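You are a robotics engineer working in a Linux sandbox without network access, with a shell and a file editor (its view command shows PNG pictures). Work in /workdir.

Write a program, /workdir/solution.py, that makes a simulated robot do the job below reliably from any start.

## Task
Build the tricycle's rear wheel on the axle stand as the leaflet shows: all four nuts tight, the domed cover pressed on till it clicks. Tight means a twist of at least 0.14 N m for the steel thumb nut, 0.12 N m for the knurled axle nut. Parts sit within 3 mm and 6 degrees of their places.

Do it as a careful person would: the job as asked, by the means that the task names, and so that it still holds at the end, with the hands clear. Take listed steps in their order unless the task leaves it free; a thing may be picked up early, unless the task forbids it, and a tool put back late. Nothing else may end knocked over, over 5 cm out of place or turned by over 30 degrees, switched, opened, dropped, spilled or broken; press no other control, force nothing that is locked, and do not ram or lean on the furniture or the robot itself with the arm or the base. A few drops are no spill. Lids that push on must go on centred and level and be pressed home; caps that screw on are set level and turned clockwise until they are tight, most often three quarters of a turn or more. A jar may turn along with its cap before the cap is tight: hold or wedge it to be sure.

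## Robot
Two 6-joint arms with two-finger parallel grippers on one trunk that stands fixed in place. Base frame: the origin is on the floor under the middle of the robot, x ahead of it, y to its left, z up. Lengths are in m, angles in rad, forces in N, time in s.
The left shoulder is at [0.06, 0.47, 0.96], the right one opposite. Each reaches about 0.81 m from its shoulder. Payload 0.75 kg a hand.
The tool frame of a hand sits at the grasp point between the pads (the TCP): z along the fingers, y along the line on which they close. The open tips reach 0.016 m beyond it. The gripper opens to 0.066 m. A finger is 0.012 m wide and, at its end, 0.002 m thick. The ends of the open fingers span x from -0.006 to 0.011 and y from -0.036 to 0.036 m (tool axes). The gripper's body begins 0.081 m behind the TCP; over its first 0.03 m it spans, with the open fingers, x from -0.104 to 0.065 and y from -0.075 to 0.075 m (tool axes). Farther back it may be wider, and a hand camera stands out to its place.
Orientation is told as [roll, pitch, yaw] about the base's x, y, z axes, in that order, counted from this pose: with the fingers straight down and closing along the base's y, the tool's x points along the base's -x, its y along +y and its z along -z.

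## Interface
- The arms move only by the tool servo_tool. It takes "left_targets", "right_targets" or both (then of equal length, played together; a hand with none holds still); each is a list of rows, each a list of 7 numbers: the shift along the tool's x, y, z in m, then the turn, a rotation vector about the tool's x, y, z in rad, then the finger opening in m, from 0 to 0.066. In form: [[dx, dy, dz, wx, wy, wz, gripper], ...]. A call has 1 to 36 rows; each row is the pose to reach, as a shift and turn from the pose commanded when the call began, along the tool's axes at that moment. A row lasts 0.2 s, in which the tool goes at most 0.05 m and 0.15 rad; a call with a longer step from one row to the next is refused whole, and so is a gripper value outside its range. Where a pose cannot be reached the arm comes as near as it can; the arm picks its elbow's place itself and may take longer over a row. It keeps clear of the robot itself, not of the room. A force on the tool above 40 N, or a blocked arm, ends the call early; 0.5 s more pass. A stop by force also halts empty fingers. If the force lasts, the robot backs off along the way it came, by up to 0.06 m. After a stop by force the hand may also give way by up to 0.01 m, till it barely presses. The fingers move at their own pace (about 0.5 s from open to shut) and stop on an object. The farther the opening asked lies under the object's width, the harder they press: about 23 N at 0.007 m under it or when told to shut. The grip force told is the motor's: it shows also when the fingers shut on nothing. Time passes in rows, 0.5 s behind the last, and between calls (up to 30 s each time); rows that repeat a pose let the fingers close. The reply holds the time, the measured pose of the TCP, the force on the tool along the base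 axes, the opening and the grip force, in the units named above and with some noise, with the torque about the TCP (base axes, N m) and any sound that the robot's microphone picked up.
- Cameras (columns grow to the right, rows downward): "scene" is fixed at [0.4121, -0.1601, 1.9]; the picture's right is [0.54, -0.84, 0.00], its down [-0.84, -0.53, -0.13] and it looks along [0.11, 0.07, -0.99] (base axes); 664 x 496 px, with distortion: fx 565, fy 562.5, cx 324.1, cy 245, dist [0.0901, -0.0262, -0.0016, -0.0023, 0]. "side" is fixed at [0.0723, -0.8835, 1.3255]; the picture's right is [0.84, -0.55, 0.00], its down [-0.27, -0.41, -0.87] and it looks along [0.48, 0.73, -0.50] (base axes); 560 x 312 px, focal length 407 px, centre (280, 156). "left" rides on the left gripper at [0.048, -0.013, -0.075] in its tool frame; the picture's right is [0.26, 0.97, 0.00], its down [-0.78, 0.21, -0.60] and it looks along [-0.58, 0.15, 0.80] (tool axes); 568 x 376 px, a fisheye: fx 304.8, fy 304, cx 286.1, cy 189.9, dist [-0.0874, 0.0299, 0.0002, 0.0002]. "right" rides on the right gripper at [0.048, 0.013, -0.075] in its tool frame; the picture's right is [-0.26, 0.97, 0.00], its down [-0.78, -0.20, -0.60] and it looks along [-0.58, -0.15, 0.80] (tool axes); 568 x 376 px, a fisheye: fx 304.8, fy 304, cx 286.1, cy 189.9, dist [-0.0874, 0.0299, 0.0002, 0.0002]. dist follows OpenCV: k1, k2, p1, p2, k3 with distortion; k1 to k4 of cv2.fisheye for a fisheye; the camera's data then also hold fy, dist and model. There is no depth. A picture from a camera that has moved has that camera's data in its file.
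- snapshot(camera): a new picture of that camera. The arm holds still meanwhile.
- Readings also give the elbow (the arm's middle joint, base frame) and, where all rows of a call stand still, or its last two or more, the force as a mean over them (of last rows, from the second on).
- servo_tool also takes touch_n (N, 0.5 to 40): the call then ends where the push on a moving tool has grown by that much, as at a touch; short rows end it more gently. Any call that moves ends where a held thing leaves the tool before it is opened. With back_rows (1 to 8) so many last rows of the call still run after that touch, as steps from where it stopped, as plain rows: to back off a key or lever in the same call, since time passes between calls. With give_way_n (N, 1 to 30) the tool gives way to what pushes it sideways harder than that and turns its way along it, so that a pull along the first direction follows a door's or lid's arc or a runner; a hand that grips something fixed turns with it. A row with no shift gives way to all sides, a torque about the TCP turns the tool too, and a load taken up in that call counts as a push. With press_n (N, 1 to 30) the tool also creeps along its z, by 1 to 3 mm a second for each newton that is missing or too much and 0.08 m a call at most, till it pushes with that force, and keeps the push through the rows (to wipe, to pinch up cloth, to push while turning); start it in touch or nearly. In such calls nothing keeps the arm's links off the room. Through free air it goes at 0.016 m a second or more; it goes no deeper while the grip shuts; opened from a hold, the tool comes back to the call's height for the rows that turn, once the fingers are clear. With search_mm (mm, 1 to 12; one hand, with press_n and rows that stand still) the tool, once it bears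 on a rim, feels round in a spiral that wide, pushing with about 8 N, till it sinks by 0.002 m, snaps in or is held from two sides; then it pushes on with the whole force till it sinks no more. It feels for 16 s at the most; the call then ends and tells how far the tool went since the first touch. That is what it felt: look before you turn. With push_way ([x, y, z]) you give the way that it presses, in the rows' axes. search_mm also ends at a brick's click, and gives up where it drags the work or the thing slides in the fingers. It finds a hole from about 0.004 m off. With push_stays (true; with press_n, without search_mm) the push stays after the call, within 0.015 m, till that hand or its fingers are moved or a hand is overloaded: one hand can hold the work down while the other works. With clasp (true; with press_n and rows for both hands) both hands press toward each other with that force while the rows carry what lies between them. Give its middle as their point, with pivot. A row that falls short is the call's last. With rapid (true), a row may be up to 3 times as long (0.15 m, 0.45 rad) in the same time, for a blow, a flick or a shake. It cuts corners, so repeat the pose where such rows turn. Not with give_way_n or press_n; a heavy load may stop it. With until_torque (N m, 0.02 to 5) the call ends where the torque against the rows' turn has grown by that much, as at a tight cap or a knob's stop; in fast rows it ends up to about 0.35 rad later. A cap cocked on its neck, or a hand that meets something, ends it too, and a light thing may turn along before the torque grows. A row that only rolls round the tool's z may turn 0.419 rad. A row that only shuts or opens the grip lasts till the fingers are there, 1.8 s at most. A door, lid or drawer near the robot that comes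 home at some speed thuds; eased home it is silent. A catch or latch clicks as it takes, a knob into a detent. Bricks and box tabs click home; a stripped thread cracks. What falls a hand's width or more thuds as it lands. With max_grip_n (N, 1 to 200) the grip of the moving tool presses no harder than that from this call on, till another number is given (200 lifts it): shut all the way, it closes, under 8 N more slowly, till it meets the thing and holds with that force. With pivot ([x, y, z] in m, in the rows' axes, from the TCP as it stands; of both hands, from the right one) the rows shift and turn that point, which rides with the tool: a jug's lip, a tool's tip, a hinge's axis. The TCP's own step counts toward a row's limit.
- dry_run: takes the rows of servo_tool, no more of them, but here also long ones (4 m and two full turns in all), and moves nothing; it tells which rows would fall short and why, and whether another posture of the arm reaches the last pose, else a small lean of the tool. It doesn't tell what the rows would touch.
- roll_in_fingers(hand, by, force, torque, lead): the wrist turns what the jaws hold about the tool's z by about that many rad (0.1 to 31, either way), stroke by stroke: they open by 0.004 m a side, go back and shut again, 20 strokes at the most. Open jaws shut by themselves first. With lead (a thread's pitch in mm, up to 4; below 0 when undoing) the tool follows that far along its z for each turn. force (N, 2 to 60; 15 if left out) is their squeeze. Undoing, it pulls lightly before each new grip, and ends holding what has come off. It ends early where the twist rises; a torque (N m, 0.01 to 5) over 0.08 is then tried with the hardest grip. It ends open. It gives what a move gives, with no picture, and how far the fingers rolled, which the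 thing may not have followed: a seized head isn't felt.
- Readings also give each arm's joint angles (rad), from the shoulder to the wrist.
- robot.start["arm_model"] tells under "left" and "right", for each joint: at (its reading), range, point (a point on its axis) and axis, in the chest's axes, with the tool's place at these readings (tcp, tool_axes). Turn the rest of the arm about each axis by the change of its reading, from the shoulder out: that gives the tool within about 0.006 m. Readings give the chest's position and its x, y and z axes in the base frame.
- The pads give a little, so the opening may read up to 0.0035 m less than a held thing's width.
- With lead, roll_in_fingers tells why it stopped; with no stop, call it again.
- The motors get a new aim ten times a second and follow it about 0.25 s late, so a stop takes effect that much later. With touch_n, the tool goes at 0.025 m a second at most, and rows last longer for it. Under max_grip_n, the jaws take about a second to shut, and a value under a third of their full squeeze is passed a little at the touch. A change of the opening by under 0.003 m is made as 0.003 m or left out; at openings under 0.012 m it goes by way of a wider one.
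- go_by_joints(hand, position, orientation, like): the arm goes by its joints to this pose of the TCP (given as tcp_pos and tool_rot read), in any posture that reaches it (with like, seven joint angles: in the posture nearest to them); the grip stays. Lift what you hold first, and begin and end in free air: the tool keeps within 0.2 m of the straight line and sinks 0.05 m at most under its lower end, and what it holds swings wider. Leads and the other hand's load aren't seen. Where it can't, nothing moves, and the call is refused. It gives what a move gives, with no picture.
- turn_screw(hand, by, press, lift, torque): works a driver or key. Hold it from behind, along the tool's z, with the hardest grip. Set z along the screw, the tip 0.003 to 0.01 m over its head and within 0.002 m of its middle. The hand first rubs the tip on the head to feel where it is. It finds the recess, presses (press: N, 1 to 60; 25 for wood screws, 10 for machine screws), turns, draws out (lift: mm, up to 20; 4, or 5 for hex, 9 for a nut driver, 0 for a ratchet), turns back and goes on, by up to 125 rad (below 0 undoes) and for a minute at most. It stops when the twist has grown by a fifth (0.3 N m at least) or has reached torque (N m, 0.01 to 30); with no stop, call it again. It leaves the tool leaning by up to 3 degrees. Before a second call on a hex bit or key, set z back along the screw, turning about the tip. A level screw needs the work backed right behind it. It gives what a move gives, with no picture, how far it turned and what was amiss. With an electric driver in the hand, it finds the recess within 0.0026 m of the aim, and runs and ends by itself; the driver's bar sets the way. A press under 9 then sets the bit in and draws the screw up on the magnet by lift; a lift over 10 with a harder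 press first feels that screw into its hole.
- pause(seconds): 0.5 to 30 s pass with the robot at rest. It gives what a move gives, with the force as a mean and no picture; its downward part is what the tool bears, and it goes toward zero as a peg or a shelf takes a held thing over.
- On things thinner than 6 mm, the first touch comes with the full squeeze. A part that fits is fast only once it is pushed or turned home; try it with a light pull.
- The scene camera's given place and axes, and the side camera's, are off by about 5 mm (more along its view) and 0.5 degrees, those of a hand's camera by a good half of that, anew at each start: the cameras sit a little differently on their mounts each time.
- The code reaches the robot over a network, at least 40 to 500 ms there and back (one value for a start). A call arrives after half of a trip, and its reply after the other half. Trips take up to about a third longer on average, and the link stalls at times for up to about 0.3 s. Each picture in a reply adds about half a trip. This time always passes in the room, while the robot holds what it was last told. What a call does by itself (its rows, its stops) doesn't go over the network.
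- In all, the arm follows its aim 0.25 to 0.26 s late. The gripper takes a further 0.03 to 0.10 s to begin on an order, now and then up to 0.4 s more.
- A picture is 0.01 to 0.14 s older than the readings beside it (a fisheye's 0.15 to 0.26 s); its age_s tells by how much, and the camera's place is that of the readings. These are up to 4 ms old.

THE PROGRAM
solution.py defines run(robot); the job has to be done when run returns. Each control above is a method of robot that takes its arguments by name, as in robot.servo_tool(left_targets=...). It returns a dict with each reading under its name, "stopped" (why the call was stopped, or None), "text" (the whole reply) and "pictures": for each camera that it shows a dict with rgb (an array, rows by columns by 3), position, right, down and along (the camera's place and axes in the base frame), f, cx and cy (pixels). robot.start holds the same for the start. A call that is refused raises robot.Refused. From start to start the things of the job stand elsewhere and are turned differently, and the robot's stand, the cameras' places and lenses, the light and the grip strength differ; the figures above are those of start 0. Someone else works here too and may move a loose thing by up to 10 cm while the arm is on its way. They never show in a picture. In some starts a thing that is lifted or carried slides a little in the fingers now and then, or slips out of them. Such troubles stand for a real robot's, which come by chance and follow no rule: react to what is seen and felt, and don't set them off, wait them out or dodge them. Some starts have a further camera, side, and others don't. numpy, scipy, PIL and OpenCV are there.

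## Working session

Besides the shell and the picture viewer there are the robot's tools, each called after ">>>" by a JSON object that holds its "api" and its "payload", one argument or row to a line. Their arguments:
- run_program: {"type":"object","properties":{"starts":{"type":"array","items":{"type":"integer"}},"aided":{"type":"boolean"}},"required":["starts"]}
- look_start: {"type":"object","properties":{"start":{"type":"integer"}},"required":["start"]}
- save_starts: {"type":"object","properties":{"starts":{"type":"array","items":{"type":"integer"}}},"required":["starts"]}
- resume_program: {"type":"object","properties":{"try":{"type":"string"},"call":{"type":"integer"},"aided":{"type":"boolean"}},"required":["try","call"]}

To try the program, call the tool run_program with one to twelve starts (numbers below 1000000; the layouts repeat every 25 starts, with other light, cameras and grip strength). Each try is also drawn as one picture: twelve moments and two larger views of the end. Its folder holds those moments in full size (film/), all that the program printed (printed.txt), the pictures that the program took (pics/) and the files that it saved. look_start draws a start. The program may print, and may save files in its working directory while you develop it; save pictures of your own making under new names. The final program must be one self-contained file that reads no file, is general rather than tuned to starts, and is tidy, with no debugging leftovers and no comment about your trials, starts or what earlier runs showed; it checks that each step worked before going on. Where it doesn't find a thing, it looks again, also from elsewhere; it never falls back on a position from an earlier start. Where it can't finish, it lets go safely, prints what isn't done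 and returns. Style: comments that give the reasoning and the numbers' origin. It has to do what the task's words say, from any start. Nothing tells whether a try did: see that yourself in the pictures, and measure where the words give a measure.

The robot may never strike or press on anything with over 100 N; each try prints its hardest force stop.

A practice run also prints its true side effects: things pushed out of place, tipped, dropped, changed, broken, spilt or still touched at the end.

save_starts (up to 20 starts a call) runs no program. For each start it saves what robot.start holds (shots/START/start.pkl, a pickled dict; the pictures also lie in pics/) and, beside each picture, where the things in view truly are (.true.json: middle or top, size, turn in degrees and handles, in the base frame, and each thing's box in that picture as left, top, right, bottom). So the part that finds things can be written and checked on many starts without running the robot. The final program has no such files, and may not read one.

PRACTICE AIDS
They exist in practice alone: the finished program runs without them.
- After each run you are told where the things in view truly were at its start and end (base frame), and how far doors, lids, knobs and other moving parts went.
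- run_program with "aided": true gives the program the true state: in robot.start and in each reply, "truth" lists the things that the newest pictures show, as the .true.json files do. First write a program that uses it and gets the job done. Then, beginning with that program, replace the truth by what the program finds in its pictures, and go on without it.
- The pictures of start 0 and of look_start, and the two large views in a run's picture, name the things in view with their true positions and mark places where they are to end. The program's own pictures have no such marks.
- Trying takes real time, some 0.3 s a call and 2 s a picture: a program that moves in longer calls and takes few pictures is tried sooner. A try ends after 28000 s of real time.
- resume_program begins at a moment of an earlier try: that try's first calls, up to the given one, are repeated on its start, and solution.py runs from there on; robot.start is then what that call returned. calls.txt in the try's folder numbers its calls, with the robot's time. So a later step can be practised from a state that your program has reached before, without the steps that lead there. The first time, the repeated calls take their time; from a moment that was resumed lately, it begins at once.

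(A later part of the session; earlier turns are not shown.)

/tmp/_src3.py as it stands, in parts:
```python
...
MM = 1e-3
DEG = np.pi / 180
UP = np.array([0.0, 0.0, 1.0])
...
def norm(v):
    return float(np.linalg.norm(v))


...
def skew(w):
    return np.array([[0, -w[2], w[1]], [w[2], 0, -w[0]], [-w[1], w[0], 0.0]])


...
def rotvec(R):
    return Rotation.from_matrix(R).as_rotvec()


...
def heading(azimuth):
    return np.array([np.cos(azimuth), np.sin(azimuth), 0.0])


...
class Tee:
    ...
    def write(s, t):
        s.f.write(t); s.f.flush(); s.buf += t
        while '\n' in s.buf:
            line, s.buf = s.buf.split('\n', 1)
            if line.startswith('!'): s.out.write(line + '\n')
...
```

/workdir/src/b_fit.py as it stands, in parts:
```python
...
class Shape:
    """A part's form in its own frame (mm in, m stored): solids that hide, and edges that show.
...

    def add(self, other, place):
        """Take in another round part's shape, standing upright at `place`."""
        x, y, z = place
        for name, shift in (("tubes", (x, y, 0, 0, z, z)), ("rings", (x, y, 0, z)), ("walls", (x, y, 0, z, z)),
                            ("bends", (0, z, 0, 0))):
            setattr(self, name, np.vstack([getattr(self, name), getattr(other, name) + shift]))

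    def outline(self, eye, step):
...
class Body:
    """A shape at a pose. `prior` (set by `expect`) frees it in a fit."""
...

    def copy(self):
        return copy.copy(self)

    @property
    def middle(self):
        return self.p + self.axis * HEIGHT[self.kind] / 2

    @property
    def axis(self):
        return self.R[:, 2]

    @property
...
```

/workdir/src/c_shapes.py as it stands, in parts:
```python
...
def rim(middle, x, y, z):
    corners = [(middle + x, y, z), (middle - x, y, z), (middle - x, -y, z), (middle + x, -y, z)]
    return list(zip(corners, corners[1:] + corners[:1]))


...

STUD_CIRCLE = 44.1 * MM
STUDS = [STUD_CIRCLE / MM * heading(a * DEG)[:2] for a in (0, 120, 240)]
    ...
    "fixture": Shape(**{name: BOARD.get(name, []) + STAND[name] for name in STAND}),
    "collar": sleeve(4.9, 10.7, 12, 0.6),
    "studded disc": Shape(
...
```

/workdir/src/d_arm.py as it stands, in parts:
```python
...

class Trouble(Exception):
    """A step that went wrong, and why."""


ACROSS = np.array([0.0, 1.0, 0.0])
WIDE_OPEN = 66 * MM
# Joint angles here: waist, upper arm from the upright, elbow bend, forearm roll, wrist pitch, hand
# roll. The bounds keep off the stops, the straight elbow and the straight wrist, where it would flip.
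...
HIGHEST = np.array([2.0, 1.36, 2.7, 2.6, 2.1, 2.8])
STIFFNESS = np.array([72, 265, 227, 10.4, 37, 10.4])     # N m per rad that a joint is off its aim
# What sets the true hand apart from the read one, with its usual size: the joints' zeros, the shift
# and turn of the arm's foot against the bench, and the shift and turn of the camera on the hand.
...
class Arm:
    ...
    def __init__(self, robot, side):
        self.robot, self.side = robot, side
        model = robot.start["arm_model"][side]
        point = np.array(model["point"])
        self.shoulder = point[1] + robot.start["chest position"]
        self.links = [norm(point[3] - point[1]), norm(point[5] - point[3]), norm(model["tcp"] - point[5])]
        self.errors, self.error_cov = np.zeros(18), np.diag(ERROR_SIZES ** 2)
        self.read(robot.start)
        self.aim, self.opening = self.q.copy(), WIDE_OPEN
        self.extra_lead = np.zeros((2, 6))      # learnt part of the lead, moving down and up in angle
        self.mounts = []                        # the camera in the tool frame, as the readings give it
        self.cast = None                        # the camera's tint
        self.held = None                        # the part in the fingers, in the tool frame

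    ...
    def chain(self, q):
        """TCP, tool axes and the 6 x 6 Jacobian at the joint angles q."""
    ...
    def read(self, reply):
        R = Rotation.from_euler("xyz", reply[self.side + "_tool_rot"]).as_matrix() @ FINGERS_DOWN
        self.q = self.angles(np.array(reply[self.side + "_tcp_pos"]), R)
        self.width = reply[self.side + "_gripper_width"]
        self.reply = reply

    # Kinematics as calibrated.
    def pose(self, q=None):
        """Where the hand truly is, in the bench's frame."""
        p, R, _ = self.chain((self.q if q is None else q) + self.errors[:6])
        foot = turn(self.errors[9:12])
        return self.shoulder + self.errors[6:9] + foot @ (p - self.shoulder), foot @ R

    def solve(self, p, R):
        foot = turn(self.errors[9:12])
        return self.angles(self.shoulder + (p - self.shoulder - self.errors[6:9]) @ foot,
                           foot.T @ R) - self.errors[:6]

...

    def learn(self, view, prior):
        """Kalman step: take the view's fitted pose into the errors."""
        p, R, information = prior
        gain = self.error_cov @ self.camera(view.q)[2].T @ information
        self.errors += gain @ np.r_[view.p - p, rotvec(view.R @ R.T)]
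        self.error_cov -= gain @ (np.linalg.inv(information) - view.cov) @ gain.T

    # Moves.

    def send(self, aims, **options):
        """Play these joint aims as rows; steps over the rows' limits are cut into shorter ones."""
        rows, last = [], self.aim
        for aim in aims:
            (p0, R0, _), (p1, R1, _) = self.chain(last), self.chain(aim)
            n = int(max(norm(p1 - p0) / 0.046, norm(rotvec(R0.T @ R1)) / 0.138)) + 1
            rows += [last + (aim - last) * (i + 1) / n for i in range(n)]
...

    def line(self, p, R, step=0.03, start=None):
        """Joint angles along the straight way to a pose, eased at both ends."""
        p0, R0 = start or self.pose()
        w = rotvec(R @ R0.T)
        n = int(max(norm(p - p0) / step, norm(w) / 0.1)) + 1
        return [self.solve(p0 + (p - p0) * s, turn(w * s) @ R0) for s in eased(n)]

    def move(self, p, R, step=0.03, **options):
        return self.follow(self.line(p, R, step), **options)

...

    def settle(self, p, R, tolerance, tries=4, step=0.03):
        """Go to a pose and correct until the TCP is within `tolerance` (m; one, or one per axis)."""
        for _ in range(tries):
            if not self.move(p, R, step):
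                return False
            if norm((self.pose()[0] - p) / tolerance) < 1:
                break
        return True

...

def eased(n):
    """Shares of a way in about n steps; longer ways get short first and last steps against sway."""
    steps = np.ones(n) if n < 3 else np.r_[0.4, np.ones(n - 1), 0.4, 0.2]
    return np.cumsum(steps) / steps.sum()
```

```bash
cd /workdir && python3 - <<'EOF'
import re
def sub(path, old, new, count=1):
    s = open(path).read()
    assert s.count(old) >= 1, (path, old[:60])
    open(path, 'w').write(s.replace(old, new, count))

# ---- b_fit
sub('src/b_fit.py', '''    def add(self, other, place):
        """Take in another round part's shape, standing upright at `place`."""
        x, y, z = place
        for name, shift in (("tubes", (x, y, 0, 0, z, z)), ("rings", (x, y, 0, z)), ("walls", (x, y, 0, z, z)),
                            ("bends", (0, z, 0, 0))):
            setattr(self, name, np.vstack([getattr(self, name), getattr(other, name) + shift]))
''', '''    def joined(self, other, place, central, names=("tubes", "rings", "walls")):
        """This shape with what of another one, upright at `place`, is centred on the z axis, or is not."""
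        x, y, z = place
        shifts = {"tubes": (x, y, 0, 0, z, z), "rings": (x, y, 0, z), "walls": (x, y, 0, z, z)}
        both = copy.copy(self)
        for name in names:
            rows = getattr(other, name) + shifts[name]
            rows = rows[(np.hypot(rows[:, 0], rows[:, 1]) < 1 * MM) == central]
            setattr(both, name, np.vstack([getattr(self, name), rows]))
        return both
''')
sub('src/b_fit.py', '''    def copy(self):
        return copy.copy(self)
''', '''    def copy(self):
        return copy.copy(self)

    def within(self, p, R):
        """This body as seen from the frame at p, R."""
        return Body(self.kind, (self.p - p) @ R, R.T @ self.R)

    def borne_by(self, p, R):
        """Where this body is when the frame that it is given in is at p, R."""
        return Body(self.kind, p + R @ self.p, R @ self.R)
''')

# ---- c_shapes
s = open('src/c_shapes.py').read()
a, b = s.index('STUD_CIRCLE = '), s.index('    "collar": sleeve')
s = s[:a] + '''def stand(x):
    return dict(boxes=[((x - 49.6, -64.8, 0), (x + 49.6, 64.8, 14.6))],
                lines=rim(x, 49.6, 64.8, 14.6) + rim(x, 50, 65, 0),
                tubes=[(x, 0, 0, 13.1, 14, 23.4), (x, 0, 0, 4.8, 22, 81), (x, 0, 0, 2.9, 80, 92.8)],
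                rings=[(x, 0, 13.1, 22.6), (x, 0, 2.9, 92.8)], walls=[(x, 0, 4.8, 24, 80), (x, 0, 3.9, 83, 91)])


STUD_CIRCLE = 44.1 * MM
STUDS = [STUD_CIRCLE / MM * heading(a * DEG)[:2] for a in (0, 120, 240)]
# In the board's frame: the place of the axle, and that of the bare one of the board's two pegs.
AXLE, PEG = np.array([(40, 0, 0), (-110, 290, 0)]) * MM
BOARD = dict(boxes=[((-159.6, -390, -8.5), (159.6, 390, 0))], lines=rim(0, 159.6, 390, 0) + rim(0, 160, 390, -8.5))
SHAPES = {
    "board": Shape(**BOARD),
    "stand": Shape(**stand(0)),
    "fixture": Shape(**{name: BOARD.get(name, []) + rows for name, rows in stand(AXLE[0] / MM).items()}),
    "pegs": Shape(tubes=[(0, 0, 0, 4.2, 0, 13), (0, -60, 0, 4.2, 0, 13)], rings=[(0, 0, 4.2, 13)],
                  walls=[(0, 0, 4.2, 0, 13)]),
''' + s[b:]
open('src/c_shapes.py', 'w').write(s)

# ---- d_arm
sub('src/d_arm.py', '''class Trouble(Exception):
    """A step that went wrong, and why."""
''', '''class Trouble(Exception):
    """The job can't go on, and why."""


class Mishap(Trouble):
    """A step went wrong, but may be tried again."""
''')
sub('src/d_arm.py', '''STIFFNESS = np.array([72, 265, 227, 10.4, 37, 10.4])     # N m per rad that a joint is off its aim
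''', '''# Each joint is a spring between its aim and its angle, with dry friction. The figures are fitted to
# the readings of free moves and pushes; "lever" is that of the hand's weight about the joint, in m.
STIFFNESS = np.array([72, 265, 227, 10.4, 37, 10.4])            # N m per rad
FRICTION = np.array([5.8, 2, 2, 1.6, 2, 4]) * 1e-3              # rad that a moving joint trails its aim
FRICTION_PER_LEVER = np.array([0, 23, 21, 26, 9, 0]) * 1e-3     # and more under load
SAG_PER_LEVER = np.array([0, 43, 36, 69, 23, 0]) * 1e-3
SCATTER = np.array([2, 3, 4.5, 3, 4.5, 4]) * 1e-3               # of where a joint comes to rest
''')
sub('src/d_arm.py', '''        self.read(robot.start)
        self.aim, self.opening = self.q.copy(), WIDE_OPEN
        self.extra_lead = np.zeros((2, 6))      # learnt part of the lead, moving down and up in angle
''', '''        self.sounds = ""
        self.read(robot.start)
        self.opening, self.friction = WIDE_OPEN, FRICTION.copy()
        # Rows count from the commanded pose, which no reading tells; `aim` is the estimate of it.
        # The doubt is that of its shift and turn, and of each joint's friction.
        self.doubt = np.diag(np.r_[np.zeros(6), 0.3 * (FRICTION + 0.3 * FRICTION_PER_LEVER)] ** 2)
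        self.guess_aim(self.lead(self.q, 0))
''')
sub('src/d_arm.py', '''        self.reply = reply
''', '''        self.sounds += reply.get("heard") or ""
''')
s = open('src/d_arm.py').read()
a, b = s.index('    # Moves.'), s.index('    def line(self')
s = s[:a] + '''    # The commanded pose.

    def lead(self, q, way):
        """How far the aim is ahead of joints that slide up (way 1) or down (-1) in angle, or hang free (0)."""
        lever = -self.chain(q)[2][2]
        return way * (self.friction + FRICTION_PER_LEVER * np.abs(lever)) - SAG_PER_LEVER * lever

    def aim_change(self):
        """How the joints' aims change with a shift of the commanded pose and a turn about the shoulder."""
        p, _, J = self.chain(self.aim)
        return np.linalg.solve(J, np.block([[np.eye(3), -skew(p - self.shoulder)], [np.zeros((3, 3)), np.eye(3)]]))

    def guess_aim(self, lead):
        """Start afresh: the aim lies somewhere within each joint's friction."""
        self.aim = self.q + lead
        band = np.linalg.solve(self.aim_change(), np.diag(self.lead(self.q, 1) - self.lead(self.q, 0)))
        self.doubt[:6], self.doubt[:, :6] = 0, 0
        self.doubt[:6, :6] = band @ band.T

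    def track_aim(self, miss, way):
        """Kalman step after a free move: where the joints came to rest tells of aim and friction."""
        self.doubt += np.diag([1.2 * MM] * 3 + [1e-3] * 3 + [2e-4] * 6) ** 2
        H = np.c_[self.aim_change(), -np.diag(way)]
        noise = np.diag(SCATTER / np.maximum(np.abs(way), 0.05)) ** 2   # a joint that stood still tells nothing
        gain = self.doubt @ H.T @ np.linalg.inv(H @ self.doubt @ H.T + noise)
        change = gain @ np.clip(miss, -0.03, 0.03)
        self.aim = self.aim + H[:, :6] @ change[:6]
        self.friction = np.clip(self.friction + change[6:], -0.15 * FRICTION_PER_LEVER, FRICTION + 0.008)
        self.doubt -= gain @ H @ self.doubt

    # Moves.

    def send(self, aims, **options):
        """Play these joint aims as rows, cut to the rows' limits. False if `until_torque` ended it."""
        rows, last = [], self.aim
        for aim in aims:
            (p0, R0, _), (p1, R1, _) = self.chain(last), self.chain(aim)
            n = int(max(norm(p1 - p0) / 0.044, norm(rotvec(R0.T @ R1)) / 0.138)) + 1
            rows += [last + (aim - last) * (i + 1) / n for i in range(n)]
            last = aim
        while rows:
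            part, rows = rows[:36], rows[36:]
            p0, R0, _ = self.chain(self.aim)
            targets = [[*((p - p0) @ R0).tolist(), *rotvec(R0.T @ R).tolist(), float(self.opening)]
                       for p, R, _ in map(self.chain, part)]
            reply = self.robot.servo_tool(**{self.side + "_targets": targets}, **options)
            self.read(reply)
            if reply["stopped"]:
                # The aim is now where the arm stopped; from there it sags as far as friction lets it.
                self.guess_aim(np.clip(0, self.lead(self.q, -1), self.lead(self.q, 1)))
                if "torque grew" in reply["stopped"]:
                    return False
                raise Mishap(reply["stopped"])
            self.aim = part[-1]
        return True

    def follow(self, path, rest=1, free=True, **options):
        """Take the joints along `path`, leading each by its friction. `free`: nothing is touched."""
        middle = self.lead(self.q, 0)
        idle = np.clip((self.aim - self.q - middle) / np.maximum(self.lead(self.q, 1) - middle, 1e-4), -1, 1)
        last, way, aims = self.q, np.zeros(6), []
        for q in path:
            share = np.minimum(np.abs(q - last) / 0.001, 1)     # a joint with no way to go keeps its lead
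            way, idle = way + share * (np.sign(q - last) - way), idle * (1 - share)
            aims.append(q + self.lead(q, way + idle))
            last = q
        if not self.send(aims + aims[-1:] * rest, **options):
            return False
        if free and rest:
            self.track_aim(self.q - last, way)
        return True

    def push(self, force):
        """Lean on what the hand touches with this force (N); with none, take all strain off it."""
        torques = self.chain(self.q)[2][:3].T @ (force * np.ones(3))
        aim = self.q + self.lead(self.q, np.clip(torques / 0.1, -1, 1)) + torques / STIFFNESS
        self.send([self.aim + (aim - self.aim) * share for share in (0.35, 0.7, 1, 1)])

''' + s[b:]
a, b = s.index('    def settle('), s.index('def eased')
s = s[:a] + '''    def settle(self, p, R, tolerance, tries, step):
        """Go to a pose and correct until the TCP is within `tolerance` (m; one, or one per axis)."""
        for _ in range(tries):
            self.move(p, R, step, rest=2)
            if norm((self.pose()[0] - p) / tolerance) < 1:
                break

    def rise(self, height, rest=0):
        p, R = self.pose()
        self.move(p + UP * height, R, 0.012, rest=rest)

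    def grip(self, opening):
        self.opening = float(np.clip(opening, 0, WIDE_OPEN))
        self.send([self.aim])


''' + s[b:]
open('src/d_arm.py', 'w').write(s)
EOF
```

```text
(no output)
```

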